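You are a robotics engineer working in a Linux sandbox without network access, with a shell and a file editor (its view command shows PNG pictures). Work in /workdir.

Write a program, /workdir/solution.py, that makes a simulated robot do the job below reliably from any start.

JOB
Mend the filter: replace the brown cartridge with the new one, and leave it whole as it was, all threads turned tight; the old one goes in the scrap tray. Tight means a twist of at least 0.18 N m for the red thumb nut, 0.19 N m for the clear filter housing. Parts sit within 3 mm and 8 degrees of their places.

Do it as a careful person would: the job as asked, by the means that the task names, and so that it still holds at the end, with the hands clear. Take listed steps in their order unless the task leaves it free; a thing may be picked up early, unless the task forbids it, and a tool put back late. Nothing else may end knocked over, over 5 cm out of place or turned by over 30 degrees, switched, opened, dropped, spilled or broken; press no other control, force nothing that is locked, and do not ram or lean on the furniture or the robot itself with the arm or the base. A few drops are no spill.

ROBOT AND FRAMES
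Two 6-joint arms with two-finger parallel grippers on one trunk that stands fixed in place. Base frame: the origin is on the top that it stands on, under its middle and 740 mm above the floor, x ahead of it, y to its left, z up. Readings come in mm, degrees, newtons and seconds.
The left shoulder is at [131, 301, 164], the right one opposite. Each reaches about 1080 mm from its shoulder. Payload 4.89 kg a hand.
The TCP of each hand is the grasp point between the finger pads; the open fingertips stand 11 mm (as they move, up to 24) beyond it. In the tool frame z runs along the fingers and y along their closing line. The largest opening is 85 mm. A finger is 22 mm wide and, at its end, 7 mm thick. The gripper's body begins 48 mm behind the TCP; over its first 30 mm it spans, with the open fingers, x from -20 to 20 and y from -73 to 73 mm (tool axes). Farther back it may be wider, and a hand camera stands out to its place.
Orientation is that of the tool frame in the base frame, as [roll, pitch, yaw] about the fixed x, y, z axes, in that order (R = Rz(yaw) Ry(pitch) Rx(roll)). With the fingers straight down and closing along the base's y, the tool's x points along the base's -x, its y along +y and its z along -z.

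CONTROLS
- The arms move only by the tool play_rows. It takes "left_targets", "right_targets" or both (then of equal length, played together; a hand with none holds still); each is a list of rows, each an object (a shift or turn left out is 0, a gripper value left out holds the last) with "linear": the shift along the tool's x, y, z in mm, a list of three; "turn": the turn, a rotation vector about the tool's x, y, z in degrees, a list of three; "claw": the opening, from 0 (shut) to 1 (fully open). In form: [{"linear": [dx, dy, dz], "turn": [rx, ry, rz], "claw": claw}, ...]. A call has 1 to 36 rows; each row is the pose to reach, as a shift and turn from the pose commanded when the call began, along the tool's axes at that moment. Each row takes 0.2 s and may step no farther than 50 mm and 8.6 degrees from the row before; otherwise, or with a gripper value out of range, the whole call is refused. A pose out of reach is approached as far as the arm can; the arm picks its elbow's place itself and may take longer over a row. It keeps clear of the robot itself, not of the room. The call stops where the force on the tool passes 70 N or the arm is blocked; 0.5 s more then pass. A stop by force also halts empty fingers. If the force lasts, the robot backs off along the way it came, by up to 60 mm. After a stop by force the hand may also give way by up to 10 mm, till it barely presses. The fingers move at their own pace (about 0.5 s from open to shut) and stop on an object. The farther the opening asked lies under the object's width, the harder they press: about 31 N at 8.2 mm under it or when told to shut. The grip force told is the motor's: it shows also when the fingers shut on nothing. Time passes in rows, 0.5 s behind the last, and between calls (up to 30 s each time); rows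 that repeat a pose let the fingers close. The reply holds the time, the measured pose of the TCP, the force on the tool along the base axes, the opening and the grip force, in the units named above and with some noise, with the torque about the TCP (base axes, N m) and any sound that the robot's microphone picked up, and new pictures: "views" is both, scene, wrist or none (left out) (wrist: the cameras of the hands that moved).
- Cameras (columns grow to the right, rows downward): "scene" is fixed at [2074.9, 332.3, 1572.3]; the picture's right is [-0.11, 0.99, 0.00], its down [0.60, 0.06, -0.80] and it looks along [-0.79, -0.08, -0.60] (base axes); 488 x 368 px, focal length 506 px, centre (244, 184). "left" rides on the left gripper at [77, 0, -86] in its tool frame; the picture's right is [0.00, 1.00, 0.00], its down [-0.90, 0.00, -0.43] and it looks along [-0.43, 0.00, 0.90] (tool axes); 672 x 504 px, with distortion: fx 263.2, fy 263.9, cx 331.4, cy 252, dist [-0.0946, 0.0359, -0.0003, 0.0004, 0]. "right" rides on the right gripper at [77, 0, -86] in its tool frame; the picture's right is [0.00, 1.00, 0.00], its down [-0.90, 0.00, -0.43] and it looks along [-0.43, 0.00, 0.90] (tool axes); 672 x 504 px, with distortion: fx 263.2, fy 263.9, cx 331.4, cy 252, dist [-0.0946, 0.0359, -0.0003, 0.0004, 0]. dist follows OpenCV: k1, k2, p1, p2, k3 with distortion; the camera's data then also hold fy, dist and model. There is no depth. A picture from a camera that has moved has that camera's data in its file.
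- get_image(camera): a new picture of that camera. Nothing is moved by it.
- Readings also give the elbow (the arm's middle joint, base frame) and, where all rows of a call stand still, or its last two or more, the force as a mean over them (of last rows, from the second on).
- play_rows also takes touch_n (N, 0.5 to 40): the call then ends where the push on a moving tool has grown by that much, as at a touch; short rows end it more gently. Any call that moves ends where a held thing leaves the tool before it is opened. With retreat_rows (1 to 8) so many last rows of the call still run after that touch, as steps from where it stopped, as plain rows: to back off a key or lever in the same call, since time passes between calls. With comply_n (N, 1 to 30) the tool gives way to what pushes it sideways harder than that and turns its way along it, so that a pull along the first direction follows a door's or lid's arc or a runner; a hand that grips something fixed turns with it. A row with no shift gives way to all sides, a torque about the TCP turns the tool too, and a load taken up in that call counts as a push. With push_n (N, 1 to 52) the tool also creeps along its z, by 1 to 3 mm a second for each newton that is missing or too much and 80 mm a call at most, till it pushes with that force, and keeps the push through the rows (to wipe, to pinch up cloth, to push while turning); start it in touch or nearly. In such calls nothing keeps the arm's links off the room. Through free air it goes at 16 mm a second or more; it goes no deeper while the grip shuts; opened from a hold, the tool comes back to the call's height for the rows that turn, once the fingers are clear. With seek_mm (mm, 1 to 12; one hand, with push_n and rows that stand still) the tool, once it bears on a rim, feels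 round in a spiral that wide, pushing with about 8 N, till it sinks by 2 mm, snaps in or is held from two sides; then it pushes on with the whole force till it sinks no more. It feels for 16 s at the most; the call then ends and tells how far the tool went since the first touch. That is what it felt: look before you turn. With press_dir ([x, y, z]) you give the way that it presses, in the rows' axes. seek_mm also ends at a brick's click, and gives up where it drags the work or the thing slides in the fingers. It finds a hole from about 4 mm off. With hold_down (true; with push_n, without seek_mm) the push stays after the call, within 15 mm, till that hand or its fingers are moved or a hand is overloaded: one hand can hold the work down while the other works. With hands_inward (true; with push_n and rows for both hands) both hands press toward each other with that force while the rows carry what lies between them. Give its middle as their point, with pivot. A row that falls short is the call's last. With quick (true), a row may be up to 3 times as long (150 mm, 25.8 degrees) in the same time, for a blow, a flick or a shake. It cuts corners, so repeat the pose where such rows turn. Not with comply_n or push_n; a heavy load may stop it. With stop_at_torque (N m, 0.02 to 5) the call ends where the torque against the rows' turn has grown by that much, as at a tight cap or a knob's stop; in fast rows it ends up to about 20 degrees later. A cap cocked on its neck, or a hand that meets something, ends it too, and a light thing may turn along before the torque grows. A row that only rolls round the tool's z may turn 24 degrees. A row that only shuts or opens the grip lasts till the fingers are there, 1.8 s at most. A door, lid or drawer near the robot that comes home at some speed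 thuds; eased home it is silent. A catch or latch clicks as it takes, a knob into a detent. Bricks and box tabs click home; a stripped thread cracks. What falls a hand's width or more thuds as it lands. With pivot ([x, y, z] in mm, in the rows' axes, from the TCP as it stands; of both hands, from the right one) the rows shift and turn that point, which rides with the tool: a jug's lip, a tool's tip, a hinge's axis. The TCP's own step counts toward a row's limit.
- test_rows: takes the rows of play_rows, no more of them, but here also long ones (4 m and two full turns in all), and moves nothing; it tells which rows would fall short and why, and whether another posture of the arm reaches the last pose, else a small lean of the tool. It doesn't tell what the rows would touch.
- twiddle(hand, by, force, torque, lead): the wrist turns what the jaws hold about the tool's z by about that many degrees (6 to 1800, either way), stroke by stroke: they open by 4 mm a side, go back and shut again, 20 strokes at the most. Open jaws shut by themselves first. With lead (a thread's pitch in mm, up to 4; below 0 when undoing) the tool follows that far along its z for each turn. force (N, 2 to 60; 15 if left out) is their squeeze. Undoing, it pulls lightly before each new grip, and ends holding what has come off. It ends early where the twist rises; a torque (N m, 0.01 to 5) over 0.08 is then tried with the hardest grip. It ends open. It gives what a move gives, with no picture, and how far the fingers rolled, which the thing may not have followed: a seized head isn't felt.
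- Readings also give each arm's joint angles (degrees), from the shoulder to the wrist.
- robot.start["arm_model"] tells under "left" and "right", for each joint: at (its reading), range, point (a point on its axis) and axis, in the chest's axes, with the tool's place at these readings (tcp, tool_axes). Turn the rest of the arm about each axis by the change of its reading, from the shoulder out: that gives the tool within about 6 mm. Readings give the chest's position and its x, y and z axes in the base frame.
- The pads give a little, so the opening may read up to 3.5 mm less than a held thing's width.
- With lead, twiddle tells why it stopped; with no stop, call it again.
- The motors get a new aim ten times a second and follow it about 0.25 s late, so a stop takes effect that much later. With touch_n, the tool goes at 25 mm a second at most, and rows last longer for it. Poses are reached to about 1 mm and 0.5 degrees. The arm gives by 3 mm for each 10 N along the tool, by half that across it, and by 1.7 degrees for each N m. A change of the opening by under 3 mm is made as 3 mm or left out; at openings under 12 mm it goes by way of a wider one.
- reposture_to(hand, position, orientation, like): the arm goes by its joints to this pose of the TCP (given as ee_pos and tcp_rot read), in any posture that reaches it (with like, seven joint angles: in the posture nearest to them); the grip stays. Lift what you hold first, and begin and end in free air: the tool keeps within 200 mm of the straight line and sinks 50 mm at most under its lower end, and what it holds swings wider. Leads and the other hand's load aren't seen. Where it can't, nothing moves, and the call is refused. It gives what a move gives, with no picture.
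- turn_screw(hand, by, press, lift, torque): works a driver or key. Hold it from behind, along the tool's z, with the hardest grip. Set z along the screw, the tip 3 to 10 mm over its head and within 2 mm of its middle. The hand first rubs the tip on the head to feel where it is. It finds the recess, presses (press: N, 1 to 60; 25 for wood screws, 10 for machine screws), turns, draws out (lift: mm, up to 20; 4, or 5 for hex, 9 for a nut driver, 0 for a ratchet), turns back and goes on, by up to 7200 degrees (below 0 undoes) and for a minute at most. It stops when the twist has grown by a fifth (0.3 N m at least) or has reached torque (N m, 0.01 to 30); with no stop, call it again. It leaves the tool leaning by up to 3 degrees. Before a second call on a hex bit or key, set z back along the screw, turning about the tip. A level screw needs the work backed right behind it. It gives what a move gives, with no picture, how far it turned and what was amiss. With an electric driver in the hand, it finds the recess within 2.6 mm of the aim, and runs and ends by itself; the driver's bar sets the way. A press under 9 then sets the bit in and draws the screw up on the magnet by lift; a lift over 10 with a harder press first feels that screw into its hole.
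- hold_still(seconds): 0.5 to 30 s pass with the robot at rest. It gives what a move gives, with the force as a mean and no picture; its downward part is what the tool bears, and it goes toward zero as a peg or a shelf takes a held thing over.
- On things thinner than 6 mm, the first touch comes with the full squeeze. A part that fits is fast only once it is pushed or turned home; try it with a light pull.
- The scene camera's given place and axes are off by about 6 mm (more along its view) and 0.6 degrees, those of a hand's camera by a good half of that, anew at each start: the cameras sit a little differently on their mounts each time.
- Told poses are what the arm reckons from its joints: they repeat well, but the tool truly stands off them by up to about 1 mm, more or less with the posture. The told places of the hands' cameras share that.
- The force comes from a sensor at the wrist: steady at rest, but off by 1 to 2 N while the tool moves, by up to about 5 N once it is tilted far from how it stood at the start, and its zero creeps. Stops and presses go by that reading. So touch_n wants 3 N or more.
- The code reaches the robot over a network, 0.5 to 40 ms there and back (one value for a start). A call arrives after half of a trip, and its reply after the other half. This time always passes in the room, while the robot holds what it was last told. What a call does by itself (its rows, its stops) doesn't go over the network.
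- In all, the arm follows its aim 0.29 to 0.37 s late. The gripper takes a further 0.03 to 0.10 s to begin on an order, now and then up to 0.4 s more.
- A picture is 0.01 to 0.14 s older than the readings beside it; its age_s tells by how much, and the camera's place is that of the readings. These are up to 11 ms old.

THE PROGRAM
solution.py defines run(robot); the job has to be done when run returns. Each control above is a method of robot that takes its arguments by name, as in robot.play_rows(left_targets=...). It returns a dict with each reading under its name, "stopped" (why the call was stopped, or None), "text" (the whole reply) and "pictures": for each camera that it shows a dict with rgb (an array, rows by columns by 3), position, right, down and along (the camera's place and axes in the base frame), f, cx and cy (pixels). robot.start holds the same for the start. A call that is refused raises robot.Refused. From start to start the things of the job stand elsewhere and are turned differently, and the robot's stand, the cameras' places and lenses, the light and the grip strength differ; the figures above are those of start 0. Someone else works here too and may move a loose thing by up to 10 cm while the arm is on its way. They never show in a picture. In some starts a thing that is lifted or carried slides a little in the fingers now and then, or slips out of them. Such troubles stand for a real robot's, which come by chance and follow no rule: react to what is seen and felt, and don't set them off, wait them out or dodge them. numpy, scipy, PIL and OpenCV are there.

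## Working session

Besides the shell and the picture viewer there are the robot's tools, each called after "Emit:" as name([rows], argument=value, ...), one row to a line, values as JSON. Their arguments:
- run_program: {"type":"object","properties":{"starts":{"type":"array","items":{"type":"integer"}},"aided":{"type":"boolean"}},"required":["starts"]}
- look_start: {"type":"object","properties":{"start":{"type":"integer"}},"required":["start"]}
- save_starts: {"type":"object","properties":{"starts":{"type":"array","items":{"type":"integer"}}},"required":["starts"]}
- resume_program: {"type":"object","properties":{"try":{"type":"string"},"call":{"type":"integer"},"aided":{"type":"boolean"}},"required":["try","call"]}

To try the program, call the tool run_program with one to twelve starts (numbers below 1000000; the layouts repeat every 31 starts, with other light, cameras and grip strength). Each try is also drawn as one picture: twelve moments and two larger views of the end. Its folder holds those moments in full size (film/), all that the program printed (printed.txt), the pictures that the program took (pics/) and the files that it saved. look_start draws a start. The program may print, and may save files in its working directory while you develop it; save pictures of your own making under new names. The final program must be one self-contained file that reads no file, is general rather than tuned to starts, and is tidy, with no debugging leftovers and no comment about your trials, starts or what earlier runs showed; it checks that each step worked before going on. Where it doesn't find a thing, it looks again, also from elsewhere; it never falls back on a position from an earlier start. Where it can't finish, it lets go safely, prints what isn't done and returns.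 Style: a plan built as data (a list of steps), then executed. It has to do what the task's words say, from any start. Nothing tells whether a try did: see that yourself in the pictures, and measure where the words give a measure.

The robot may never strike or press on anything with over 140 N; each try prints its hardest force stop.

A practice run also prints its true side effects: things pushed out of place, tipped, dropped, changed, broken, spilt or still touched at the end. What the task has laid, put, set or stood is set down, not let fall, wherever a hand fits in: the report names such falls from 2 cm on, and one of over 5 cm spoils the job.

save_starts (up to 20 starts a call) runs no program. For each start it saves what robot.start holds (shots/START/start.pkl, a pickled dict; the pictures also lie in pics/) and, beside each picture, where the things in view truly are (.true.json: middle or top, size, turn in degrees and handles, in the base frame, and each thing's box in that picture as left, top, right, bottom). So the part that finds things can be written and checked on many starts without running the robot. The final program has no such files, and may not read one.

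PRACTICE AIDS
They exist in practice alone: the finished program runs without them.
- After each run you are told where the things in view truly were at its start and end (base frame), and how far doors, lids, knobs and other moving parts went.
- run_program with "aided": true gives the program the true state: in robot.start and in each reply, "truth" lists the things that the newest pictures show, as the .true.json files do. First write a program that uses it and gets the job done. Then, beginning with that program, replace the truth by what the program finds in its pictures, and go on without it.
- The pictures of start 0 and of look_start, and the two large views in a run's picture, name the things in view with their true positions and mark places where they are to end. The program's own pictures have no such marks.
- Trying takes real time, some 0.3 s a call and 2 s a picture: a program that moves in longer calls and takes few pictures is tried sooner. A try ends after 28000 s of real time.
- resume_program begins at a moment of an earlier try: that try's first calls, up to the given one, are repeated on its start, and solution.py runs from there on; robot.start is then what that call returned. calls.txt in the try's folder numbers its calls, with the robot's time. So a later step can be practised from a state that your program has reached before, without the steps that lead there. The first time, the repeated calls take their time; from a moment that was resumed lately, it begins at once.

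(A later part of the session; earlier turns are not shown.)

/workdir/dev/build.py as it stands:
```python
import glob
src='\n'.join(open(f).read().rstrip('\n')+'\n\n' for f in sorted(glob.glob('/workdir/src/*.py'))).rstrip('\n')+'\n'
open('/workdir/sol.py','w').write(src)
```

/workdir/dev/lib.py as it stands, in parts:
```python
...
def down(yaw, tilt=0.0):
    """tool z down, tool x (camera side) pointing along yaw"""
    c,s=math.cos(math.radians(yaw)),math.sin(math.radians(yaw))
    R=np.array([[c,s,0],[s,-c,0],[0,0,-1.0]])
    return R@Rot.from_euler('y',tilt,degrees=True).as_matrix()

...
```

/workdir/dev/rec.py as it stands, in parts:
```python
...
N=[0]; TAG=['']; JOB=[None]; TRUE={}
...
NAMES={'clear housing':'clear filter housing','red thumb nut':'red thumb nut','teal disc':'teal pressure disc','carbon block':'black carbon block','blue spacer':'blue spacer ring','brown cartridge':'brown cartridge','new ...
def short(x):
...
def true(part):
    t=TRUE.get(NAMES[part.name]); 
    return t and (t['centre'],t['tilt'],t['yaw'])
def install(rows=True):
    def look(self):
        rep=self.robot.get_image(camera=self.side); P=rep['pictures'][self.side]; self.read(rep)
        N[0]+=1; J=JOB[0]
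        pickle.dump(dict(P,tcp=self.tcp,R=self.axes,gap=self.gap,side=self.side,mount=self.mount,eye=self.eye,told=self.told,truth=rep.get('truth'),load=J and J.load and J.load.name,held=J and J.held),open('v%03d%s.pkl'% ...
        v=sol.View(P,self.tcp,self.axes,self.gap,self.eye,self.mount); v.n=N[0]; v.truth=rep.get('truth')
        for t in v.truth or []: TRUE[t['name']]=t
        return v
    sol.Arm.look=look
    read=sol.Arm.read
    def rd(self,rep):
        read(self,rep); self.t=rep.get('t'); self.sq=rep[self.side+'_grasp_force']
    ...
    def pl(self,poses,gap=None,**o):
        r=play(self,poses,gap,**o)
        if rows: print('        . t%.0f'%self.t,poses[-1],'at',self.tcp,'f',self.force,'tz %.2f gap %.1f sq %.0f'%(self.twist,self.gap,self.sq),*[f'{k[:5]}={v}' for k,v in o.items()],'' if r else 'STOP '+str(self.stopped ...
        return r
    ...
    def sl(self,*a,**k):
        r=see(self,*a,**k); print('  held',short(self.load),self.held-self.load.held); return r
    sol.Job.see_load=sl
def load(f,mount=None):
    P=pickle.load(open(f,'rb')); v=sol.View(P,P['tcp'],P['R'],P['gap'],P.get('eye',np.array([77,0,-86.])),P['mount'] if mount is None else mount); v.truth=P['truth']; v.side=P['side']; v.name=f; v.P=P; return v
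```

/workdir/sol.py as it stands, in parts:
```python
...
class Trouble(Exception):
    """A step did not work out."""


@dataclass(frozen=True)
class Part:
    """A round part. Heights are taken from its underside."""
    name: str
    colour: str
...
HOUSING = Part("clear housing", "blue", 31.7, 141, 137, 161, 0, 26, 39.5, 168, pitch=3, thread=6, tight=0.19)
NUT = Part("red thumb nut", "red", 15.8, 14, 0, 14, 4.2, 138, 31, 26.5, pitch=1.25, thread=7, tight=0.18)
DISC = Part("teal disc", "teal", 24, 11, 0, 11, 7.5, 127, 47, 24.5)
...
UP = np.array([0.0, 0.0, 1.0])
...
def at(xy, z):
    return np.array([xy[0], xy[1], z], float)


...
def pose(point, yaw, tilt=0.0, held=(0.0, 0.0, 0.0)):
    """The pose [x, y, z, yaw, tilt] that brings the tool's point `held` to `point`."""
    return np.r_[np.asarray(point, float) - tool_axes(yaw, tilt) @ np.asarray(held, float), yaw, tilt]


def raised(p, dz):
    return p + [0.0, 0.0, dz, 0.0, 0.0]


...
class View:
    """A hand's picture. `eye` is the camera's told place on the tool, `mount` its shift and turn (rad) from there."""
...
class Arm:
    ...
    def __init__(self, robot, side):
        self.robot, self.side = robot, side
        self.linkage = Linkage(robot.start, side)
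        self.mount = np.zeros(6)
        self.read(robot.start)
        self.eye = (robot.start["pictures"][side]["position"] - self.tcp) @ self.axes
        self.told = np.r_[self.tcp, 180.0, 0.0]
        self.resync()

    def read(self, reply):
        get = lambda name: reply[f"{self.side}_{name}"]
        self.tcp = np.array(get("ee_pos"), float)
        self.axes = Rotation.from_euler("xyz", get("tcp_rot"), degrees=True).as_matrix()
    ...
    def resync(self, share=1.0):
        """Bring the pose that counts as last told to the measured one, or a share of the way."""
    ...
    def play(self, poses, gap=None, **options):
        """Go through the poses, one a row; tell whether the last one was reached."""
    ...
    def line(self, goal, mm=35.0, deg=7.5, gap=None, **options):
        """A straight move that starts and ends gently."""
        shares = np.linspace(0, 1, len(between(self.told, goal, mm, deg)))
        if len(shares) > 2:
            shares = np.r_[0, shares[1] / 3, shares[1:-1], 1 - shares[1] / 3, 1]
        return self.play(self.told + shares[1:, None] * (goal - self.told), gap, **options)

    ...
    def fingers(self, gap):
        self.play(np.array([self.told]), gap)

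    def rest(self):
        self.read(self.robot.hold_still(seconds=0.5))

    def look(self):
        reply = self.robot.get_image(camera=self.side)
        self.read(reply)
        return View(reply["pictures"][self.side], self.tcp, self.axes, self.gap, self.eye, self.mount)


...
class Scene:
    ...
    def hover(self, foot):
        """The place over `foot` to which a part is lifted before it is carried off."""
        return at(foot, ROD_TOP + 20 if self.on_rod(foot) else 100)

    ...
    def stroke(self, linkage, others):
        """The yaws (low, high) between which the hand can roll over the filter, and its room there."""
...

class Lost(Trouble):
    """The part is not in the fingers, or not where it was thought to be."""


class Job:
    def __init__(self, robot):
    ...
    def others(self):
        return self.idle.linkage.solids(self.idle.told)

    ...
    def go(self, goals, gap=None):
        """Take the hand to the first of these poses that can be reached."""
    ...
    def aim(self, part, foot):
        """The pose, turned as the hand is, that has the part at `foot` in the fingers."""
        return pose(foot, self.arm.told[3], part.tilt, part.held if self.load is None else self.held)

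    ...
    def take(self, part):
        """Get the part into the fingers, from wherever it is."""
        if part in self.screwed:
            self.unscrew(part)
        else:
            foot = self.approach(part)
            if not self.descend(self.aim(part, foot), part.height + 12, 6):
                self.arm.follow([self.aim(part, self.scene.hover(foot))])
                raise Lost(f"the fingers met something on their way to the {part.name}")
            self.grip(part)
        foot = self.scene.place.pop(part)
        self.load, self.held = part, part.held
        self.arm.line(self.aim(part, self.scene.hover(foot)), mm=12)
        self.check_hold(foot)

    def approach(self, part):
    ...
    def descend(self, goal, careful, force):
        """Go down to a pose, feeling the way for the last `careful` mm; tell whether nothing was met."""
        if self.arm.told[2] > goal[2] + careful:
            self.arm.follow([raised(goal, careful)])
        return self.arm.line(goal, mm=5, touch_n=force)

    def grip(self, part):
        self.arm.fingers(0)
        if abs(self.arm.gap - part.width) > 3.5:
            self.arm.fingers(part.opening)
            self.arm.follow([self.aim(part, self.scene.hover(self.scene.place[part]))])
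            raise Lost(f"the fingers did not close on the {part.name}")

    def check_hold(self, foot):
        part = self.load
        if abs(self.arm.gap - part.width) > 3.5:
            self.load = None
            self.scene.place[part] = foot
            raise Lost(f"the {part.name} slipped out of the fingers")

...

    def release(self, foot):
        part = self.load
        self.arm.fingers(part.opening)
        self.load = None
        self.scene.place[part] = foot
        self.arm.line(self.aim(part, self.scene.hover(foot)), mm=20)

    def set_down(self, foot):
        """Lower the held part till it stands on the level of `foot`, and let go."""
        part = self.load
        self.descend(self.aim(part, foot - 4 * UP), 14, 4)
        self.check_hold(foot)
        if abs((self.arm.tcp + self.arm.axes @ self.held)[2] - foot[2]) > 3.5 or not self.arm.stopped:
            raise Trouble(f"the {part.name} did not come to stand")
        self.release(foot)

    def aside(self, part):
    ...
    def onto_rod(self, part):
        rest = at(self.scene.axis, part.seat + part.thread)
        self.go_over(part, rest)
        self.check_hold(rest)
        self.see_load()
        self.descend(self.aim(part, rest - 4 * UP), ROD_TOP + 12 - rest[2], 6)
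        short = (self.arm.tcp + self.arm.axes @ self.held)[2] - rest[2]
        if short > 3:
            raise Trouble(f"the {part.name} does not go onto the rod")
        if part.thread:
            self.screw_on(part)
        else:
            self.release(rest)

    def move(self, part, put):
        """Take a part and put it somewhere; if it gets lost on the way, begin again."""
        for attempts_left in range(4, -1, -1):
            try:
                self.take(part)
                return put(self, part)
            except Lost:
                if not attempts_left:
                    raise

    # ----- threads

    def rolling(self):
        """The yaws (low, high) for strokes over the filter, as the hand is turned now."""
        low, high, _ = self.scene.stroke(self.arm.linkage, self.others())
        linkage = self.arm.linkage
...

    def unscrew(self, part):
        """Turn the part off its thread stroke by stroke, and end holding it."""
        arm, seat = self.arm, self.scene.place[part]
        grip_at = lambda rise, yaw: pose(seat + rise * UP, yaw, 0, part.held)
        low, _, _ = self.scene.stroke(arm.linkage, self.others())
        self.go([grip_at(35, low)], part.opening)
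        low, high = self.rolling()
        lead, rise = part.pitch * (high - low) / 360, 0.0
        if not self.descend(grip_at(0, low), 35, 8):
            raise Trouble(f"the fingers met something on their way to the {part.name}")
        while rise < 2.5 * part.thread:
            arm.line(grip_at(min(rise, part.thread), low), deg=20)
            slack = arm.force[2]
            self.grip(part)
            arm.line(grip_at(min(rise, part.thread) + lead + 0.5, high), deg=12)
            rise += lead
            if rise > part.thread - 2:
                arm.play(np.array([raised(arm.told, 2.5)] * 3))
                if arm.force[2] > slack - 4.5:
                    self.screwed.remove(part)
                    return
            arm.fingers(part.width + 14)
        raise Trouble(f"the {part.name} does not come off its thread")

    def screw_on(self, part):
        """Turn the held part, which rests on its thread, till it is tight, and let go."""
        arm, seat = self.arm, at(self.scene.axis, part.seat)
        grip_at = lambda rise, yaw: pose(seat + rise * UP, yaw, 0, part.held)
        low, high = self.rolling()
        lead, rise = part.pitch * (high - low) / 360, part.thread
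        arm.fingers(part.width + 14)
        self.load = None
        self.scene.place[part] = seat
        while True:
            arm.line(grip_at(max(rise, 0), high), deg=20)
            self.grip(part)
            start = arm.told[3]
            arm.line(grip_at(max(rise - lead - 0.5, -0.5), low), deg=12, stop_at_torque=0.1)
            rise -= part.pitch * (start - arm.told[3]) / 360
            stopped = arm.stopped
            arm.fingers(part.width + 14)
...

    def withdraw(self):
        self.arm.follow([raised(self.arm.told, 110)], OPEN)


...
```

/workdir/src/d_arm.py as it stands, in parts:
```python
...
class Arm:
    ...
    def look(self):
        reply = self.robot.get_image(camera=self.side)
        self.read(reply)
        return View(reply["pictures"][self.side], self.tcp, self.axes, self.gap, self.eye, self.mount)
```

View /workdir/start0/pics/000_scene.png

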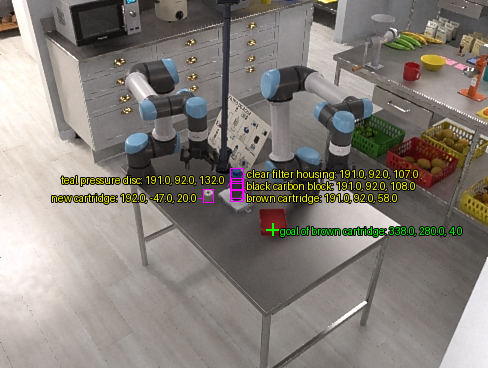

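```bash
cd /workdir && python3 - <<'E'
import re
def sub(f,a,b,n=1):
    s=open(f).read(); assert a in s,(f,a); open(f,'w').write(s.replace(a,b,n))
sub('src/0_head.py','"red", 15.8,','"red", 15.2,')
sub('src/0_head.py','''    """A step did not work out."""

''','''    """A step did not work out."""


class Lost(Trouble):
    """The part is not in the fingers, or not where it was thought to be."""

''')
sub('src/f_job.py','''class Lost(Trouble):
    """The part is not in the fingers, or not where it was thought to be."""


''','')
sub('src/d_arm.py','''                self.resync()
                return False
''','''                self.resync()
                if "left the tool" in (self.stopped or ""):
                    raise Lost("what the hand held slipped out of it")
                return False
''')
s=open('src/f_job.py').read()
i=s.index('    def unscrew(self, part):'); j=s.index('    def withdraw(self):')
s=s[:i]+'''    def unscrew(self, part):
        """Turn the part off its thread stroke by stroke, and end holding it."""
        arm, seat = self.arm, at(self.scene.axis, part.seat)
        grip_at = lambda rise, yaw: pose(seat + rise * UP, yaw, 0, part.held)
        low, _, _ = self.scene.stroke(arm.linkage, self.others())
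        self.go([grip_at(35, low)], part.opening)
        low, high = self.rolling()
        lead = part.pitch * (high - low) / 360
        if not self.descend(grip_at(0, low), 35, 8):
            raise Trouble(f"the fingers met something on their way to the {part.name}")
        for turned in np.arange(0, 2.5 * part.thread, lead):
            rise = min(turned, part.thread)
            arm.line(grip_at(rise, low), deg=20)
            self.grip(part)
            arm.line(grip_at(rise + lead + 0.5, high), deg=12)
            if turned + lead > part.thread - 1 and self.comes_free():
                self.screwed.remove(part)
                return
            arm.fingers(part.width + 14)
        raise Trouble(f"the {part.name} does not come off its thread")

    def comes_free(self):
        """Pull lightly: a part that is still on its thread holds the hand down."""
        arm, before = self.arm, self.arm.tcp[2]
        arm.play(np.array([raised(arm.told, 3)] * 3))
        return arm.tcp[2] - before > 1.5 and arm.line(raised(arm.told, 8), mm=2, touch_n=6)

    def screw_on(self, part):
        """Turn the part, which rests on its thread between the open fingers, till it is tight."""
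        arm, seat = self.arm, at(self.scene.axis, part.seat)
        grip_at = lambda rise, yaw: pose(seat + max(rise, 0) * UP, yaw, 0, part.held)
        low, high = self.rolling()
        lead, rise = part.pitch * (high - low) / 360, part.thread
        for _ in range(math.ceil(2 * part.thread / lead) + 2):
            arm.line(grip_at(rise, high), deg=20)
            self.grip(part)
            before = arm.tcp[2]
            arm.line(raised(grip_at(rise, low), -lead - 0.7), deg=12 if rise > lead + 1 or part is NUT else 6,
                     stop_at_torque=0.1)
            rise, stiff = rise - before + arm.tcp[2], arm.stopped
            arm.fingers(part.width + 14)
            if stiff and rise < part.thread / 2:
                return self.tighten(part, grip_at(0, high), low)
        raise Trouble(f"the {part.name} does not take its thread")

    def tighten(self, part, start, low):
        """Turn on in small steps till the wrist feels well over the twist that is asked for."""
        arm, most = self.arm, 0.0
        for _ in range(4):
            arm.line(start, deg=20)
            arm.rest()
            zero = arm.twist
            self.grip(part)
            while arm.told[3] > low and most < part.tight + 0.13:
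                arm.play(np.array([arm.told - [0, 0, 0, 3 if part is HOUSING else 6, 0]] * 2))
                most = max(most, arm.twist - zero)
            arm.fingers(part.width + 14)
            if most > part.tight + 0.06:
                self.screwed.add(part)
                return
        raise Trouble(f"the {part.name} does not get tight")

'''+s[j:]
open('src/f_job.py','w').write(s)
sub('src/f_job.py','''        if part.thread:
            self.screw_on(part)
        else:
            self.release(rest)
''','''        self.let_go(at(rest, part.seat))
        if part.thread:
            self.screw_on(part)
        self.clear_off(part)
''')
sub('src/f_job.py','''    def release(self, foot):
        part = self.load
        self.arm.fingers(part.opening)
        self.load = None
        self.scene.place[part] = foot
        self.arm.line(self.aim(part, self.scene.hover(foot)), mm=20)
''','''    def let_go(self, foot):
        self.arm.fingers(self.load.opening)
        self.scene.place[self.load], self.load = foot, None

    def clear_off(self, part):
        self.arm.line(self.aim(part, self.scene.hover(self.scene.place[part])), mm=20)
''')
sub('src/f_job.py','''        self.release(foot)
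''','''        self.let_go(foot)
        self.clear_off(part)
''')
sub('src/f_job.py','''        self.arm.line(self.aim(part, self.scene.hover(foot)), mm=12)
        self.check_hold(foot)
''','''        if not self.arm.line(self.aim(part, self.scene.hover(foot)), mm=12, touch_n=15):
            raise Trouble(f"the {part.name} is stuck")
        self.check_hold(foot)
''')
sub('src/f_job.py','''            except Lost:
                if not attempts_left:
                    raise
''','''            except Lost:
                if not attempts_left:
                    raise
                self.recover(part)

    def recover(self, part):
        if self.load:
            raise Trouble("slip")
''')
sub('dev/rec.py','''        for t in v.truth or []: TRUE[t['name']]=t
''','''        for t in v.truth or []:
            o=TRUE.get(t['name']); key='centre' if 'centre' in t else 'top'
            if o and key in o and key in t and np.linalg.norm(np.subtract(o[key],t[key]))>8: print('      moved',t['name'],o[key],'->',t[key],'tilt',t.get('tilt'),'v%d'%N[0])
            TRUE[t['name']]=t
''')
sub('dev/rec.py','''        r=play(self,poses,gap,**o)
''','''        try: r=play(self,poses,gap,**o)
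        except sol.Lost:
            print('        . t%.0f'%self.t,poses[-1],'at',self.tcp,'gap %.1f'%self.gap,'SLIP',self.stopped); raise
''')
sub('dev/rec.py','''r=see(self,*a,**k); print('  held',short(self.load),self.held-self.load.held); return r''','''r=see(self,*a,**k); t=true(self.load); p=self.load
        print('  held',short(p),self.held-p.held,'foot',r.tcp+r.tool@self.held,'TRUE',t and (np.subtract(t[0],[0,0,p.height/2]),t[1])); return r''')
E
python3 dev/build.py
cat > solution.py <<'E'
import sys; sys.path[:0]=['/workdir','/workdir/dev']
import sol, rec; rec.install()
import numpy as np
def recover(self,part):
    if self.load:
        a=self.arm; self.load=None
        a.fingers(85); a.look(); a.rest(); a.rest(); a.line(sol.raised(a.told,max(330-a.told[2],40))); a.look(); print('AFTER SLIP',rec.TRUE.get(rec.NAMES[part.name]))
        raise sol.Trouble('slip')
sol.Job.recover=recover
def run(robot): sol.run(robot)
E
python3 -c "
import json;print([ (t['name']) for t in json.load(open('shots/3/pics/000_scene.true.json'))['things']])
import pickle;print([t['name'] for t in pickle.load(open('runs/016_start3/v022.pkl','rb'))['truth']])"
```

```text
['new cartridge', 'black carbon block', 'teal pressure disc', 'clear filter housing', 'brown cartridge', 'filter scrap', 'scrap tray']
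['new cartridge', 'blue spacer ring', 'black carbon block', 'teal pressure disc', 'red thumb nut', 'clear filter housing', 'brown cartridge', 'filter scrap', 'scrap tray', 'leaflet']
```

Emit:
run_program(starts=[0,1,2,3,4,6,7,9,11,13,19,24], aided=true)

```text
start 0: the program crashed; ended at 2 s after 2 calls; force stops 0; side effects: none; picture: runs/017_start0/film.png
truly, at the start (base frame, mm): new cartridge middle [192.0, -47.0, 20.0], turned 134.0 degrees; black carbon block middle [191.0, 92.0, 108.0], turned 45.0 degrees; teal pressure disc middle [191.0, 92.0, 132.0], turned 45.0 degrees; clear filter housing middle [191.0, 92.0, 107.0], turned 45.0 degrees; brown cartridge middle [191.0, 92.0, 58.0], turned 45.0 degrees; filter scrap top [338.0, 280.0, 4.0], turned 9.0 degrees
truly, at the end (base frame, mm): new cartridge middle [192.0, -47.0, 20.0], turned 134.0 degrees; black carbon block middle [191.0, 92.0, 108.0], turned 45.0 degrees; teal pressure disc middle [191.0, 92.0, 132.0], turned 45.0 degrees; clear filter housing middle [191.0, 92.0, 107.0], turned 45.0 degrees; brown cartridge middle [191.0, 92.0, 58.0], turned 45.0 degrees; filter scrap top [338.0, 280.0, 4.0], turned 9.0 degrees
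        . t2 [522.8 540.2 459.  210.3   5. ] at [523.  539.8 458.7] f [-0.1 -0.6 -0.4] tz -0.02 gap 85.2 sq 0 
Traceback (most recent call last):
  File "solution.py", line 10, in run
    def run(robot): sol.run(robot)
                    ~~~~~~~^^^^^^^
  File "/workdir/sol.py", line 1194, in run
    step(job, *arguments)
    ~~~~^^^^^^^^^^^^^^^^^
  File "/workdir/sol.py", line 889, in survey
    views.append(arm.look())
                 ~~~~~~~~^^
  File "/workdir/dev/rec.py", line 20, in look
    rep=self.robot.get_image(camera=self.side); P=rep['pictures'][self.side]; self.read(rep)
                                                                              ~~~~~~~~~^^^^^
  File "/workdir/dev/rec.py", line 32, in rd
    read(self,rep); self.t=rep.get('t'); self.sq=rep[self.side+'_grasp_force']
    ~~~~^^^^^^^^^^
  File "/workdir/sol.py", line 610, in read
    self.tcp = np.array(get("ee_pos"), float)
                        ~~~^^^^^^^^^^
  File "/workdir/sol.py", line 609, in <lambda>
    get = lambda name: reply[f"{self.side}_{name}"]
                       ~~~~~^^^^^^^^^^^^^^^^^^^^^^^
KeyError: 'left_ee_pos'

start 1: the program crashed; ended at 2 s after 2 calls; force stops 0; side effects: none; picture: runs/017_start1/film.png
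truly, at the start (base frame, mm): new cartridge middle [29.0, -255.0, 20.0], turned -132.0 degrees; blue spacer ring middle [85.0, -85.0, 83.0], turned 45.0 degrees; black carbon block middle [85.0, -85.0, 108.0], turned 45.0 degrees; teal pressure disc middle [85.0, -85.0, 132.0], turned 45.0 degrees; red thumb nut middle [85.0, -85.0, 145.0], turned 45.0 degrees; clear filter housing middle [85.0, -85.0, 107.0], turned 45.0 degrees; brown cartridge middle [85.0, -85.0, 58.0], turned 45.0 degrees; filter scrap top [344.0, 70.0, 4.0], turned 81.0 degrees; scrap tray middle [344.0, 70.0, 18.0], turned 81.0 degrees
truly, at the end (base frame, mm): new cartridge middle [29.0, -255.0, 20.0], turned -132.0 degrees; blue spacer ring middle [85.0, -85.0, 83.0], turned 45.0 degrees; black carbon block middle [85.0, -85.0, 108.0], turned 45.0 degrees; teal pressure disc middle [85.0, -85.0, 132.0], turned 45.0 degrees; red thumb nut middle [85.0, -85.0, 145.0], turned 45.0 degrees; clear filter housing middle [85.0, -85.0, 107.0], turned 45.0 degrees; brown cartridge middle [85.0, -85.0, 58.0], turned 45.0 degrees; filter scrap top [344.0, 70.0, 4.0], turned 81.0 degrees
        . t2 [359.   36.9 458.9 182.8   5. ] at [359.1  36.9 459.1] f [ 0.3 -0.3  0.2] tz 0.00 gap 85.2 sq 0 
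Traceback (most recent call last):
  File "solution.py", line 10, in run
    def run(robot): sol.run(robot)
                    ~~~~~~~^^^^^^^
  File "/workdir/sol.py", line 1194, in run
    step(job, *arguments)
    ~~~~^^^^^^^^^^^^^^^^^
  File "/workdir/sol.py", line 889, in survey
    views.append(arm.look())
                 ~~~~~~~~^^
  File "/workdir/dev/rec.py", line 20, in look
    rep=self.robot.get_image(camera=self.side); P=rep['pictures'][self.side]; self.read(rep)
                                                                              ~~~~~~~~~^^^^^
  File "/workdir/dev/rec.py", line 32, in rd
    read(self,rep); self.t=rep.get('t'); self.sq=rep[self.side+'_grasp_force']
    ~~~~^^^^^^^^^^
  File "/workdir/sol.py", line 610, in read
    self.tcp = np.array(get("ee_pos"), float)
                        ~~~^^^^^^^^^^
  File "/workdir/sol.py", line 609, in <lambda>
    get = lambda name: reply[f"{self.side}_{name}"]
                       ~~~~~^^^^^^^^^^^^^^^^^^^^^^^
KeyError: 'left_ee_pos'

start 2: the program crashed; ended at 2 s after 2 calls; force stops 0; side effects: none; picture: runs/017_start2/film.png
truly, at the start (base frame, mm): new cartridge middle [20.0, -170.0, 20.0], turned -133.0 degrees; blue spacer ring middle [156.0, -14.0, 83.0], turned 45.0 degrees; black carbon block middle [156.0, -14.0, 108.0], turned 45.0 degrees; teal pressure disc middle [156.0, -14.0, 132.0], turned 45.0 degrees; clear filter housing middle [156.0, -14.0, 107.0], turned 45.0 degrees; brown cartridge middle [156.0, -14.0, 58.0], turned 45.0 degrees; filter scrap top [322.0, 137.0, 4.0], turned 57.0 degrees; scrap tray middle [322.0, 137.0, 18.0], turned 57.0 degrees
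truly, at the end (base frame, mm): new cartridge middle [20.0, -170.0, 20.0], turned -133.0 degrees; blue spacer ring middle [156.0, -14.0, 83.0], turned 45.0 degrees; black carbon block middle [156.0, -14.0, 108.0], turned 45.0 degrees; teal pressure disc middle [156.0, -14.0, 132.0], turned 45.0 degrees; clear filter housing middle [156.0, -14.0, 107.0], turned 45.0 degrees; brown cartridge middle [156.0, -14.0, 58.0], turned 45.0 degrees; filter scrap top [322.0, 137.0, 4.0], turned 57.0 degrees
        . t2 [493.6 210.3 459.2 193.2   5. ] at [493.7 210.7 459.6] f [-0.3 -0.3 -0.1] tz -0.02 gap 85.2 sq 0 
Traceback (most recent call last):
  File "solution.py", line 10, in run
    def run(robot): sol.run(robot)
                    ~~~~~~~^^^^^^^
  File "/workdir/sol.py", line 1194, in run
    step(job, *arguments)
    ~~~~^^^^^^^^^^^^^^^^^
  File "/workdir/sol.py", line 889, in survey
    views.append(arm.look())
                 ~~~~~~~~^^
  File "/workdir/dev/rec.py", line 20, in look
    rep=self.robot.get_image(camera=self.side); P=rep['pictures'][self.side]; self.read(rep)
                                                                              ~~~~~~~~~^^^^^
  File "/workdir/dev/rec.py", line 32, in rd
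    read(self,rep); self.t=rep.get('t'); self.sq=rep[self.side+'_grasp_force']
    ~~~~^^^^^^^^^^
  File "/workdir/sol.py", line 610, in read
    self.tcp = np.array(get("ee_pos"), float)
                        ~~~^^^^^^^^^^
  File "/workdir/sol.py", line 609, in <lambda>
    get = lambda name: reply[f"{self.side}_{name}"]
                       ~~~~~^^^^^^^^^^^^^^^^^^^^^^^
KeyError: 'left_ee_pos'

start 3: the program crashed; ended at 2 s after 2 calls; force stops 0; side effects: none; picture: runs/017_start3/film.png
truly, at the start (base frame, mm): new cartridge middle [323.0, -72.0, 20.0], turned 74.0 degrees; black carbon block middle [226.0, -14.0, 108.0], turned 45.0 degrees; teal pressure disc middle [226.0, -14.0, 132.0], turned 45.0 degrees; clear filter housing middle [226.0, -14.0, 107.0], turned 45.0 degrees; brown cartridge middle [226.0, -14.0, 58.0], turned 45.0 degrees; filter scrap top [490.0, 179.0, 4.0], turned 68.0 degrees; scrap tray middle [490.0, 179.0, 18.0], turned 68.0 degrees
truly, at the end (base frame, mm): new cartridge middle [323.0, -72.0, 20.0], turned 74.0 degrees; black carbon block middle [226.0, -14.0, 108.0], turned 45.0 degrees; teal pressure disc middle [226.0, -14.0, 132.0], turned 45.0 degrees; clear filter housing middle [226.0, -14.0, 107.0], turned 45.0 degrees; brown cartridge middle [226.0, -14.0, 58.0], turned 45.0 degrees; filter scrap top [490.0, 179.0, 4.0], turned 68.0 degrees
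        . t2 [508.1 244.7 458.8 195.1   5. ] at [507.8 244.6 458.5] f [ 0.   0.  -0.8] tz -0.02 gap 85.1 sq 0 
Traceback (most recent call last):
  File "solution.py", line 10, in run
    def run(robot): sol.run(robot)
                    ~~~~~~~^^^^^^^
  File "/workdir/sol.py", line 1194, in run
    step(job, *arguments)
    ~~~~^^^^^^^^^^^^^^^^^
  File "/workdir/sol.py", line 889, in survey
    views.append(arm.look())
                 ~~~~~~~~^^
  File "/workdir/dev/rec.py", line 20, in look
    rep=self.robot.get_image(camera=self.side); P=rep['pictures'][self.side]; self.read(rep)
                                                                              ~~~~~~~~~^^^^^
  File "/workdir/dev/rec.py", line 32, in rd
    read(self,rep); self.t=rep.get('t'); self.sq=rep[self.side+'_grasp_force']
    ~~~~^^^^^^^^^^
  File "/workdir/sol.py", line 610, in read
    self.tcp = np.array(get("ee_pos"), float)
                        ~~~^^^^^^^^^^
  File "/workdir/sol.py", line 609, in <lambda>
    get = lambda name: reply[f"{self.side}_{name}"]
                       ~~~~~^^^^^^^^^^^^^^^^^^^^^^^
KeyError: 'left_ee_pos'

start 4: the program crashed; ended at 2 s after 2 calls; force stops 0; side effects: none; picture: runs/017_start4/film.png
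truly, at the start (base frame, mm): new cartridge middle [176.0, 291.0, 20.0], turned 60.0 degrees; blue spacer ring middle [230.0, 0.0, 83.0], turned -90.0 degrees; black carbon block middle [230.0, 0.0, 108.0], turned -90.0 degrees; teal pressure disc middle [230.0, 0.0, 132.0], turned -90.0 degrees; red thumb nut middle [230.0, 0.0, 145.0], turned -90.0 degrees; clear filter housing middle [230.0, 0.0, 107.0], turned -90.0 degrees; brown cartridge middle [230.0, 0.0, 58.0], turned -90.0 degrees; leaflet middle [478.0, 237.0, 133.0], turned -85.0 degrees
truly, at the end (base frame, mm): new cartridge middle [176.0, 291.0, 20.0], turned 60.0 degrees; blue spacer ring middle [230.0, 0.0, 83.0], turned -90.0 degrees; black carbon block middle [230.0, 0.0, 108.0], turned -90.0 degrees; teal pressure disc middle [230.0, 0.0, 132.0], turned -90.0 degrees; red thumb nut middle [230.0, 0.0, 145.0], turned -90.0 degrees; clear filter housing middle [230.0, 0.0, 107.0], turned -90.0 degrees; brown cartridge middle [230.0, 0.0, 58.0], turned -90.0 degrees; leaflet middle [478.0, 237.0, 133.0], turned -85.0 degrees
        . t2 [517.  270.2 458.7 196.4   5. ] at [517.  270.2 458.3] f [ 0.1  0.  -0.3] tz -0.02 gap 85.1 sq 0 
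Traceback (most recent call last):
  File "solution.py", line 10, in run
    def run(robot): sol.run(robot)
                    ~~~~~~~^^^^^^^
  File "/workdir/sol.py", line 1194, in run
    step(job, *arguments)
    ~~~~^^^^^^^^^^^^^^^^^
  File "/workdir/sol.py", line 889, in survey
    views.append(arm.look())
                 ~~~~~~~~^^
  File "/workdir/dev/rec.py", line 20, in look
    rep=self.robot.get_image(camera=self.side); P=rep['pictures'][self.side]; self.read(rep)
                                                                              ~~~~~~~~~^^^^^
  File "/workdir/dev/rec.py", line 32, in rd
    read(self,rep); self.t=rep.get('t'); self.sq=rep[self.side+'_grasp_force']
    ~~~~^^^^^^^^^^
  File "/workdir/sol.py", line 610, in read
    self.tcp = np.array(get("ee_pos"), float)
                        ~~~^^^^^^^^^^
  File "/workdir/sol.py", line 609, in <lambda>
    get = lambda name: reply[f"{self.side}_{name}"]
                       ~~~~~^^^^^^^^^^^^^^^^^^^^^^^
KeyError: 'left_ee_pos'

start 6: the program crashed; ended at 2 s after 2 calls; force stops 0; side effects: none; picture: runs/017_start6/film.png
truly, at the start (base frame, mm): new cartridge middle [260.0, 219.0, 20.0], turned -27.0 degrees; blue spacer ring middle [180.0, 50.0, 83.0], turned -90.0 degrees; black carbon block middle [180.0, 50.0, 108.0], turned -90.0 degrees; teal pressure disc middle [180.0, 50.0, 132.0], turned -90.0 degrees; clear filter housing middle [180.0, 50.0, 107.0], turned -90.0 degrees; brown cartridge middle [180.0, 50.0, 58.0], turned -90.0 degrees; filter scrap top [178.0, -180.0, 4.0], turned -122.0 degrees; leaflet middle [487.0, 346.0, 133.0], turned -77.0 degrees
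truly, at the end (base frame, mm): new cartridge middle [260.0, 219.0, 20.0], turned -27.0 degrees; blue spacer ring middle [180.0, 50.0, 83.0], turned -90.0 degrees; black carbon block middle [180.0, 50.0, 108.0], turned -90.0 degrees; teal pressure disc middle [180.0, 50.0, 132.0], turned -90.0 degrees; clear filter housing middle [180.0, 50.0, 107.0], turned -90.0 degrees; brown cartridge middle [180.0, 50.0, 58.0], turned -90.0 degrees; filter scrap top [178.0, -180.0, 4.0], turned -122.0 degrees; leaflet middle [487.0, 346.0, 133.0], turned -77.0 degrees
        . t2 [529.9 320.5 458.9 199.    5. ] at [529.7 320.8 459.1] f [-0.7  0.  -0.5] tz -0.01 gap 85.2 sq 0 
Traceback (most recent call last):
  File "solution.py", line 10, in run
    def run(robot): sol.run(robot)
                    ~~~~~~~^^^^^^^
  File "/workdir/sol.py", line 1194, in run
    step(job, *arguments)
    ~~~~^^^^^^^^^^^^^^^^^
  File "/workdir/sol.py", line 889, in survey
    views.append(arm.look())
                 ~~~~~~~~^^
  File "/workdir/dev/rec.py", line 20, in look
    rep=self.robot.get_image(camera=self.side); P=rep['pictures'][self.side]; self.read(rep)
                                                                              ~~~~~~~~~^^^^^
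  File "/workdir/dev/rec.py", line 32, in rd
    read(self,rep); self.t=rep.get('t'); self.sq=rep[self.side+'_grasp_force']
    ~~~~^^^^^^^^^^
  File "/workdir/sol.py", line 610, in read
    self.tcp = np.array(get("ee_pos"), float)
                        ~~~^^^^^^^^^^
  File "/workdir/sol.py", line 609, in <lambda>
    get = lambda name: reply[f"{self.side}_{name}"]
                       ~~~~~^^^^^^^^^^^^^^^^^^^^^^^
KeyError: 'left_ee_pos'

start 7: the program crashed; ended at 2 s after 2 calls; force stops 0; side effects: none; picture: runs/017_start7/film.png
truly, at the start (base frame, mm): new cartridge middle [193.0, -243.0, 20.0], turned 78.0 degrees; blue spacer ring middle [120.0, -120.0, 83.0], turned 45.0 degrees; black carbon block middle [120.0, -120.0, 108.0], turned 45.0 degrees; teal pressure disc middle [120.0, -120.0, 132.0], turned 45.0 degrees; clear filter housing middle [120.0, -120.0, 107.0], turned 45.0 degrees; brown cartridge middle [120.0, -120.0, 58.0], turned 45.0 degrees; filter scrap top [385.0, 103.0, 4.0], turned 80.0 degrees
truly, at the end (base frame, mm): new cartridge middle [193.0, -243.0, 20.0], turned 78.0 degrees; blue spacer ring middle [120.0, -120.0, 83.0], turned 45.0 degrees; black carbon block middle [120.0, -120.0, 108.0], turned 45.0 degrees; teal pressure disc middle [120.0, -120.0, 132.0], turned 45.0 degrees; clear filter housing middle [120.0, -120.0, 107.0], turned 45.0 degrees; brown cartridge middle [120.0, -120.0, 58.0], turned 45.0 degrees; filter scrap top [385.0, 103.0, 4.0], turned 80.0 degrees
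        . t2 [291.7  -9.5 458.9 179.2   5. ] at [291.1  -8.9 458.5] f [-0.1  0.2 -0.1] tz 0.00 gap 85.2 sq 0 
Traceback (most recent call last):
  File "solution.py", line 10, in run
    def run(robot): sol.run(robot)
                    ~~~~~~~^^^^^^^
  File "/workdir/sol.py", line 1194, in run
    step(job, *arguments)
    ~~~~^^^^^^^^^^^^^^^^^
  File "/workdir/sol.py", line 889, in survey
    views.append(arm.look())
                 ~~~~~~~~^^
  File "/workdir/dev/rec.py", line 20, in look
    rep=self.robot.get_image(camera=self.side); P=rep['pictures'][self.side]; self.read(rep)
                                                                              ~~~~~~~~~^^^^^
  File "/workdir/dev/rec.py", line 32, in rd
    read(self,rep); self.t=rep.get('t'); self.sq=rep[self.side+'_grasp_force']
    ~~~~^^^^^^^^^^
  File "/workdir/sol.py", line 610, in read
    self.tcp = np.array(get("ee_pos"), float)
                        ~~~^^^^^^^^^^
  File "/workdir/sol.py", line 609, in <lambda>
    get = lambda name: reply[f"{self.side}_{name}"]
                       ~~~~~^^^^^^^^^^^^^^^^^^^^^^^
KeyError: 'left_ee_pos'

start 9: the program crashed; ended at 2 s after 2 calls; force stops 0; side effects: none; picture: runs/017_start9/film.png
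truly, at the start (base frame, mm): new cartridge middle [212.0, -94.0, 20.0], turned -22.0 degrees; blue spacer ring middle [226.0, 57.0, 83.0], turned 45.0 degrees; black carbon block middle [226.0, 57.0, 108.0], turned 45.0 degrees; teal pressure disc middle [226.0, 57.0, 132.0], turned 45.0 degrees; clear filter housing middle [226.0, 57.0, 107.0], turned 45.0 degrees; brown cartridge middle [226.0, 57.0, 58.0], turned 45.0 degrees; filter scrap top [409.0, 239.0, 4.0], turned 22.0 degrees; scrap tray middle [409.0, 239.0, 18.0], turned 22.0 degrees
truly, at the end (base frame, mm): new cartridge middle [212.0, -94.0, 20.0], turned -22.0 degrees; black carbon block middle [226.0, 57.0, 108.0], turned 45.0 degrees; teal pressure disc middle [226.0, 57.0, 132.0], turned 45.0 degrees; clear filter housing middle [226.0, 57.0, 107.0], turned 45.0 degrees; brown cartridge middle [226.0, 57.0, 58.0], turned 45.0 degrees; filter scrap top [409.0, 239.0, 4.0], turned 22.0 degrees
        . t2 [533.9 344.6 458.7 200.3   5. ] at [533.9 344.4 458.2] f [-0.5  0.2  0. ] tz 0.01 gap 85.3 sq 0 
Traceback (most recent call last):
  File "solution.py", line 10, in run
    def run(robot): sol.run(robot)
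                    ~~~~~~~^^^^^^^
  File "/workdir/sol.py", line 1194, in run
    step(job, *arguments)
    ~~~~^^^^^^^^^^^^^^^^^
  File "/workdir/sol.py", line 889, in survey
    views.append(arm.look())
                 ~~~~~~~~^^
  File "/workdir/dev/rec.py", line 20, in look
    rep=self.robot.get_image(camera=self.side); P=rep['pictures'][self.side]; self.read(rep)
                                                                              ~~~~~~~~~^^^^^
  File "/workdir/dev/rec.py", line 32, in rd
    read(self,rep); self.t=rep.get('t'); self.sq=rep[self.side+'_grasp_force']
    ~~~~^^^^^^^^^^
  File "/workdir/sol.py", line 610, in read
    self.tcp = np.array(get("ee_pos"), float)
                        ~~~^^^^^^^^^^
  File "/workdir/sol.py", line 609, in <lambda>
    get = lambda name: reply[f"{self.side}_{name}"]
                       ~~~~~^^^^^^^^^^^^^^^^^^^^^^^
KeyError: 'left_ee_pos'

start 11: the program crashed; ended at 2 s after 2 calls; force stops 0; side effects: none; picture: runs/017_start11/film.png
truly, at the start (base frame, mm): new cartridge middle [0.0, 187.0, 20.0], turned 136.0 degrees; blue spacer ring middle [130.0, 100.0, 83.0], turned -90.0 degrees; black carbon block middle [130.0, 100.0, 108.0], turned -90.0 degrees; teal pressure disc middle [130.0, 100.0, 132.0], turned -90.0 degrees; clear filter housing middle [130.0, 100.0, 107.0], turned -90.0 degrees; brown cartridge middle [130.0, 100.0, 58.0], turned -90.0 degrees; filter scrap top [30.0, -229.0, 4.0], turned -60.0 degrees; leaflet middle [468.0, 235.0, 133.0], turned -97.0 degrees
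truly, at the end (base frame, mm): new cartridge middle [0.0, 187.0, 20.0], turned 136.0 degrees; black carbon block middle [130.0, 100.0, 108.0], turned -90.0 degrees; teal pressure disc middle [130.0, 100.0, 132.0], turned -90.0 degrees; clear filter housing middle [130.0, 100.0, 107.0], turned -90.0 degrees; brown cartridge middle [130.0, 100.0, 58.0], turned -90.0 degrees; filter scrap top [30.0, -229.0, 4.0], turned -60.0 degrees
        . t2 [511.1 577.9 458.8 212.4   5. ] at [511.2 577.9 458.7] f [ 0.5  0.3 -0.7] tz 0.00 gap 85.1 sq 0 
Traceback (most recent call last):
  File "solution.py", line 10, in run
    def run(robot): sol.run(robot)
                    ~~~~~~~^^^^^^^
  File "/workdir/sol.py", line 1194, in run
    step(job, *arguments)
    ~~~~^^^^^^^^^^^^^^^^^
  File "/workdir/sol.py", line 889, in survey
    views.append(arm.look())
                 ~~~~~~~~^^
  File "/workdir/dev/rec.py", line 20, in look
    rep=self.robot.get_image(camera=self.side); P=rep['pictures'][self.side]; self.read(rep)
                                                                              ~~~~~~~~~^^^^^
  File "/workdir/dev/rec.py", line 32, in rd
    read(self,rep); self.t=rep.get('t'); self.sq=rep[self.side+'_grasp_force']
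    ~~~~^^^^^^^^^^
  File "/workdir/sol.py", line 610, in read
    self.tcp = np.array(get("ee_pos"), float)
                        ~~~^^^^^^^^^^
  File "/workdir/sol.py", line 609, in <lambda>
    get = lambda name: reply[f"{self.side}_{name}"]
                       ~~~~~^^^^^^^^^^^^^^^^^^^^^^^
KeyError: 'left_ee_pos'

start 13: the program crashed; ended at 2 s after 2 calls; force stops 0; side effects: none; picture: runs/017_start13/film.png
truly, at the start (base frame, mm): new cartridge middle [322.0, -12.0, 20.0], turned 29.0 degrees; blue spacer ring middle [191.0, 21.0, 83.0], turned 45.0 degrees; black carbon block middle [191.0, 21.0, 108.0], turned 45.0 degrees; teal pressure disc middle [191.0, 21.0, 132.0], turned 45.0 degrees; red thumb nut middle [191.0, 21.0, 145.0], turned 45.0 degrees; clear filter housing middle [191.0, 21.0, 107.0], turned 45.0 degrees; brown cartridge middle [191.0, 21.0, 58.0], turned 45.0 degrees; filter scrap top [398.0, 210.0, 4.0], turned 65.0 degrees; scrap tray middle [398.0, 210.0, 18.0], turned 65.0 degrees
truly, at the end (base frame, mm): new cartridge middle [322.0, -12.0, 20.0], turned 29.0 degrees; blue spacer ring middle [191.0, 21.0, 83.0], turned 45.0 degrees; black carbon block middle [191.0, 21.0, 108.0], turned 45.0 degrees; teal pressure disc middle [191.0, 21.0, 132.0], turned 45.0 degrees; red thumb nut middle [191.0, 21.0, 145.0], turned 45.0 degrees; clear filter housing middle [191.0, 21.0, 107.0], turned 45.0 degrees; brown cartridge middle [191.0, 21.0, 58.0], turned 45.0 degrees; filter scrap top [398.0, 210.0, 4.0], turned 65.0 degrees
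        . t2 [524.8 298.7 459.2 197.9   5. ] at [524.7 298.5 459.3] f [ 0.4 -0.2 -0.5] tz -0.01 gap 85.3 sq 0 
Traceback (most recent call last):
  File "solution.py", line 10, in run
    def run(robot): sol.run(robot)
                    ~~~~~~~^^^^^^^
  File "/workdir/sol.py", line 1194, in run
    step(job, *arguments)
    ~~~~^^^^^^^^^^^^^^^^^
  File "/workdir/sol.py", line 889, in survey
    views.append(arm.look())
                 ~~~~~~~~^^
  File "/workdir/dev/rec.py", line 20, in look
    rep=self.robot.get_image(camera=self.side); P=rep['pictures'][self.side]; self.read(rep)
                                                                              ~~~~~~~~~^^^^^
  File "/workdir/dev/rec.py", line 32, in rd
    read(self,rep); self.t=rep.get('t'); self.sq=rep[self.side+'_grasp_force']
    ~~~~^^^^^^^^^^
  File "/workdir/sol.py", line 610, in read
    self.tcp = np.array(get("ee_pos"), float)
                        ~~~^^^^^^^^^^
  File "/workdir/sol.py", line 609, in <lambda>
    get = lambda name: reply[f"{self.side}_{name}"]
                       ~~~~~^^^^^^^^^^^^^^^^^^^^^^^
KeyError: 'left_ee_pos'

start 19: the program crashed; ended at 2 s after 2 calls; force stops 0; side effects: none; picture: runs/017_start19/film.png
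truly, at the start (base frame, mm): new cartridge middle [628.0, -15.0, 20.0], turned -81.0 degrees; blue spacer ring middle [420.0, 50.0, 83.0], turned 90.0 degrees; black carbon block middle [420.0, 50.0, 108.0], turned 90.0 degrees; teal pressure disc middle [420.0, 50.0, 132.0], turned 90.0 degrees; red thumb nut middle [420.0, 50.0, 145.0], turned 90.0 degrees; clear filter housing middle [420.0, 50.0, 107.0], turned 90.0 degrees; brown cartridge middle [420.0, 50.0, 58.0], turned 90.0 degrees; filter scrap top [449.0, 281.0, 4.0], turned 110.0 degrees; scrap tray middle [449.0, 281.0, 18.0], turned 110.0 degrees; leaflet middle [201.0, -102.0, 133.0], turned 80.0 degrees
truly, at the end (base frame, mm): new cartridge middle [628.0, -15.0, 20.0], turned -81.0 degrees; blue spacer ring middle [420.0, 50.0, 83.0], turned 90.0 degrees; black carbon block middle [420.0, 50.0, 108.0], turned 90.0 degrees; teal pressure disc middle [420.0, 50.0, 132.0], turned 90.0 degrees; red thumb nut middle [420.0, 50.0, 145.0], turned 90.0 degrees; clear filter housing middle [420.0, 50.0, 107.0], turned 90.0 degrees; brown cartridge middle [420.0, 50.0, 58.0], turned 90.0 degrees; filter scrap top [449.0, 281.0, 4.0], turned 110.0 degrees; leaflet middle [201.0, -102.0, 133.0], turned 80.0 degrees
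        . t2 [537.7 379.1 458.5 202.    5. ] at [537.2 379.3 458.6] f [-0.4  0.2  0.6] tz 0.00 gap 85.2 sq 0 
Traceback (most recent call last):
  File "solution.py", line 10, in run
    def run(robot): sol.run(robot)
                    ~~~~~~~^^^^^^^
  File "/workdir/sol.py", line 1194, in run
    step(job, *arguments)
    ~~~~^^^^^^^^^^^^^^^^^
  File "/workdir/sol.py", line 889, in survey
    views.append(arm.look())
                 ~~~~~~~~^^
  File "/workdir/dev/rec.py", line 20, in look
    rep=self.robot.get_image(camera=self.side); P=rep['pictures'][self.side]; self.read(rep)
                                                                              ~~~~~~~~~^^^^^
  File "/workdir/dev/rec.py", line 32, in rd
    read(self,rep); self.t=rep.get('t'); self.sq=rep[self.side+'_grasp_force']
    ~~~~^^^^^^^^^^
  File "/workdir/sol.py", line 610, in read
    self.tcp = np.array(get("ee_pos"), float)
                        ~~~^^^^^^^^^^
  File "/workdir/sol.py", line 609, in <lambda>
    get = lambda name: reply[f"{self.side}_{name}"]
                       ~~~~~^^^^^^^^^^^^^^^^^^^^^^^
KeyError: 'left_ee_pos'

start 24: the program crashed; ended at 2 s after 2 calls; force stops 0; side effects: none; picture: runs/017_start24/film.png
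truly, at the start (base frame, mm): new cartridge middle [337.0, -162.0, 20.0], turned 104.0 degrees; blue spacer ring middle [262.0, -21.0, 83.0], turned 135.0 degrees; black carbon block middle [262.0, -21.0, 108.0], turned 135.0 degrees; teal pressure disc middle [262.0, -21.0, 132.0], turned 135.0 degrees; red thumb nut middle [262.0, -21.0, 145.0], turned 135.0 degrees; clear filter housing middle [262.0, -21.0, 107.0], turned 135.0 degrees; brown cartridge middle [262.0, -21.0, 58.0], turned 135.0 degrees; filter scrap top [12.0, 206.0, 4.0], turned 112.0 degrees; leaflet middle [171.0, -245.0, 133.0], turned 134.0 degrees
truly, at the end (base frame, mm): new cartridge middle [337.0, -162.0, 20.0], turned 104.0 degrees; blue spacer ring middle [262.0, -21.0, 83.0], turned 135.0 degrees; black carbon block middle [262.0, -21.0, 108.0], turned 135.0 degrees; teal pressure disc middle [262.0, -21.0, 132.0], turned 135.0 degrees; red thumb nut middle [262.0, -21.0, 145.0], turned 135.0 degrees; clear filter housing middle [262.0, -21.0, 107.0], turned 135.0 degrees; brown cartridge middle [262.0, -21.0, 58.0], turned 135.0 degrees; filter scrap top [12.0, 206.0, 4.0], turned 112.0 degrees; leaflet middle [171.0, -245.0, 133.0], turned 134.0 degrees
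        . t2 [493.7 209.7 458.8 193.2   5. ] at [493.1 209.6 458.6] f [-0.5 -0.3  0.3] tz -0.01 gap 85.3 sq 0 
Traceback (most recent call last):
  File "solution.py", line 10, in run
    def run(robot): sol.run(robot)
                    ~~~~~~~^^^^^^^
  File "/workdir/sol.py", line 1194, in run
    step(job, *arguments)
    ~~~~^^^^^^^^^^^^^^^^^
  File "/workdir/sol.py", line 889, in survey
    views.append(arm.look())
                 ~~~~~~~~^^
  File "/workdir/dev/rec.py", line 20, in look
    rep=self.robot.get_image(camera=self.side); P=rep['pictures'][self.side]; self.read(rep)
                                                                              ~~~~~~~~~^^^^^
  File "/workdir/dev/rec.py", line 32, in rd
    read(self,rep); self.t=rep.get('t'); self.sq=rep[self.side+'_grasp_force']
    ~~~~^^^^^^^^^^
  File "/workdir/sol.py", line 610, in read
    self.tcp = np.array(get("ee_pos"), float)
                        ~~~^^^^^^^^^^
  File "/workdir/sol.py", line 609, in <lambda>
    get = lambda name: reply[f"{self.side}_{name}"]
                       ~~~~~^^^^^^^^^^^^^^^^^^^^^^^
KeyError: 'left_ee_pos'
```

```bash
cd /workdir && python3 - <<'E'
def sub(f,a,b,n=1):
    s=open(f).read(); assert a in s,(f,a); open(f,'w').write(s.replace(a,b,n))
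sub('src/d_arm.py','''        reply = self.robot.get_image(camera=self.side)
        self.read(reply)
        return View(reply["pictures"][self.side], self.tcp''','''        picture = self.robot.get_image(camera=self.side)["pictures"][self.side]
        return View(picture, self.tcp''')
sub('dev/rec.py',"P=rep['pictures'][self.side]; self.read(rep)","P=rep['pictures'][self.side]")
E
python3 dev/build.py
python3 - <<'E'
import pickle
st=pickle.load(open('/workdir/shots/3/start.pkl','rb')); print(list(st)); print({k:(v if k!='rgb' else v.shape) for k,v in st['pictures']['left'].items()})
E
grep -n "mean" runs/016_start3/calls.txt | head -3; grep -h "mean" runs/0*/printed.txt | head -3 | cut -c1-300; grep -rh "mean force\|mean_force\|_mean" dev/*.py runs/00*/solution.py runs/01[0-3]*/solution.py 2>/dev/null | sort | uniq | head
```

```text
['stopped', 'text', 't', 'left_ee_pos', 'left_tcp_rot', 'left_wrist_force', 'left_ft_torque', 'left_finger_gap', 'left_grasp_force', 'left_joint angles', 'left_elbow', 'right_ee_pos', 'right_tcp_rot', 'right_wrist_force', 'right_ft_torque', 'right_finger_gap', 'right_grasp_force', 'right_joint angles', 'right_elbow', 'chest position', 'chest axes', 'pictures', 'arm_model']
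{'position': array([424.7, 252.5, 484.3]), 'right': array([ 4.e-04,  1.e+00, -2.e-04]), 'down': array([ 9.028e-01, -3.000e-04,  4.300e-01]), 'along': array([ 4.300e-01, -4.000e-04, -9.028e-01]), 'f': 263.2, 'cx': 331.4, 'cy': 252.0, 'fy': 263.9, 'dist': array([-0.0946,  0.0359, -0.0003,  0.0004,  0.    ]), 'model': 'radial', 'age_s': 0.033, 'rgb': (504, 672, 3)}
left_mean force: [-0.24, -0.03, -0.01]
right_mean force: [-0.01, -0.19, 0.14]
left_mean force: [-0.55, 0.03, -0.01]
```

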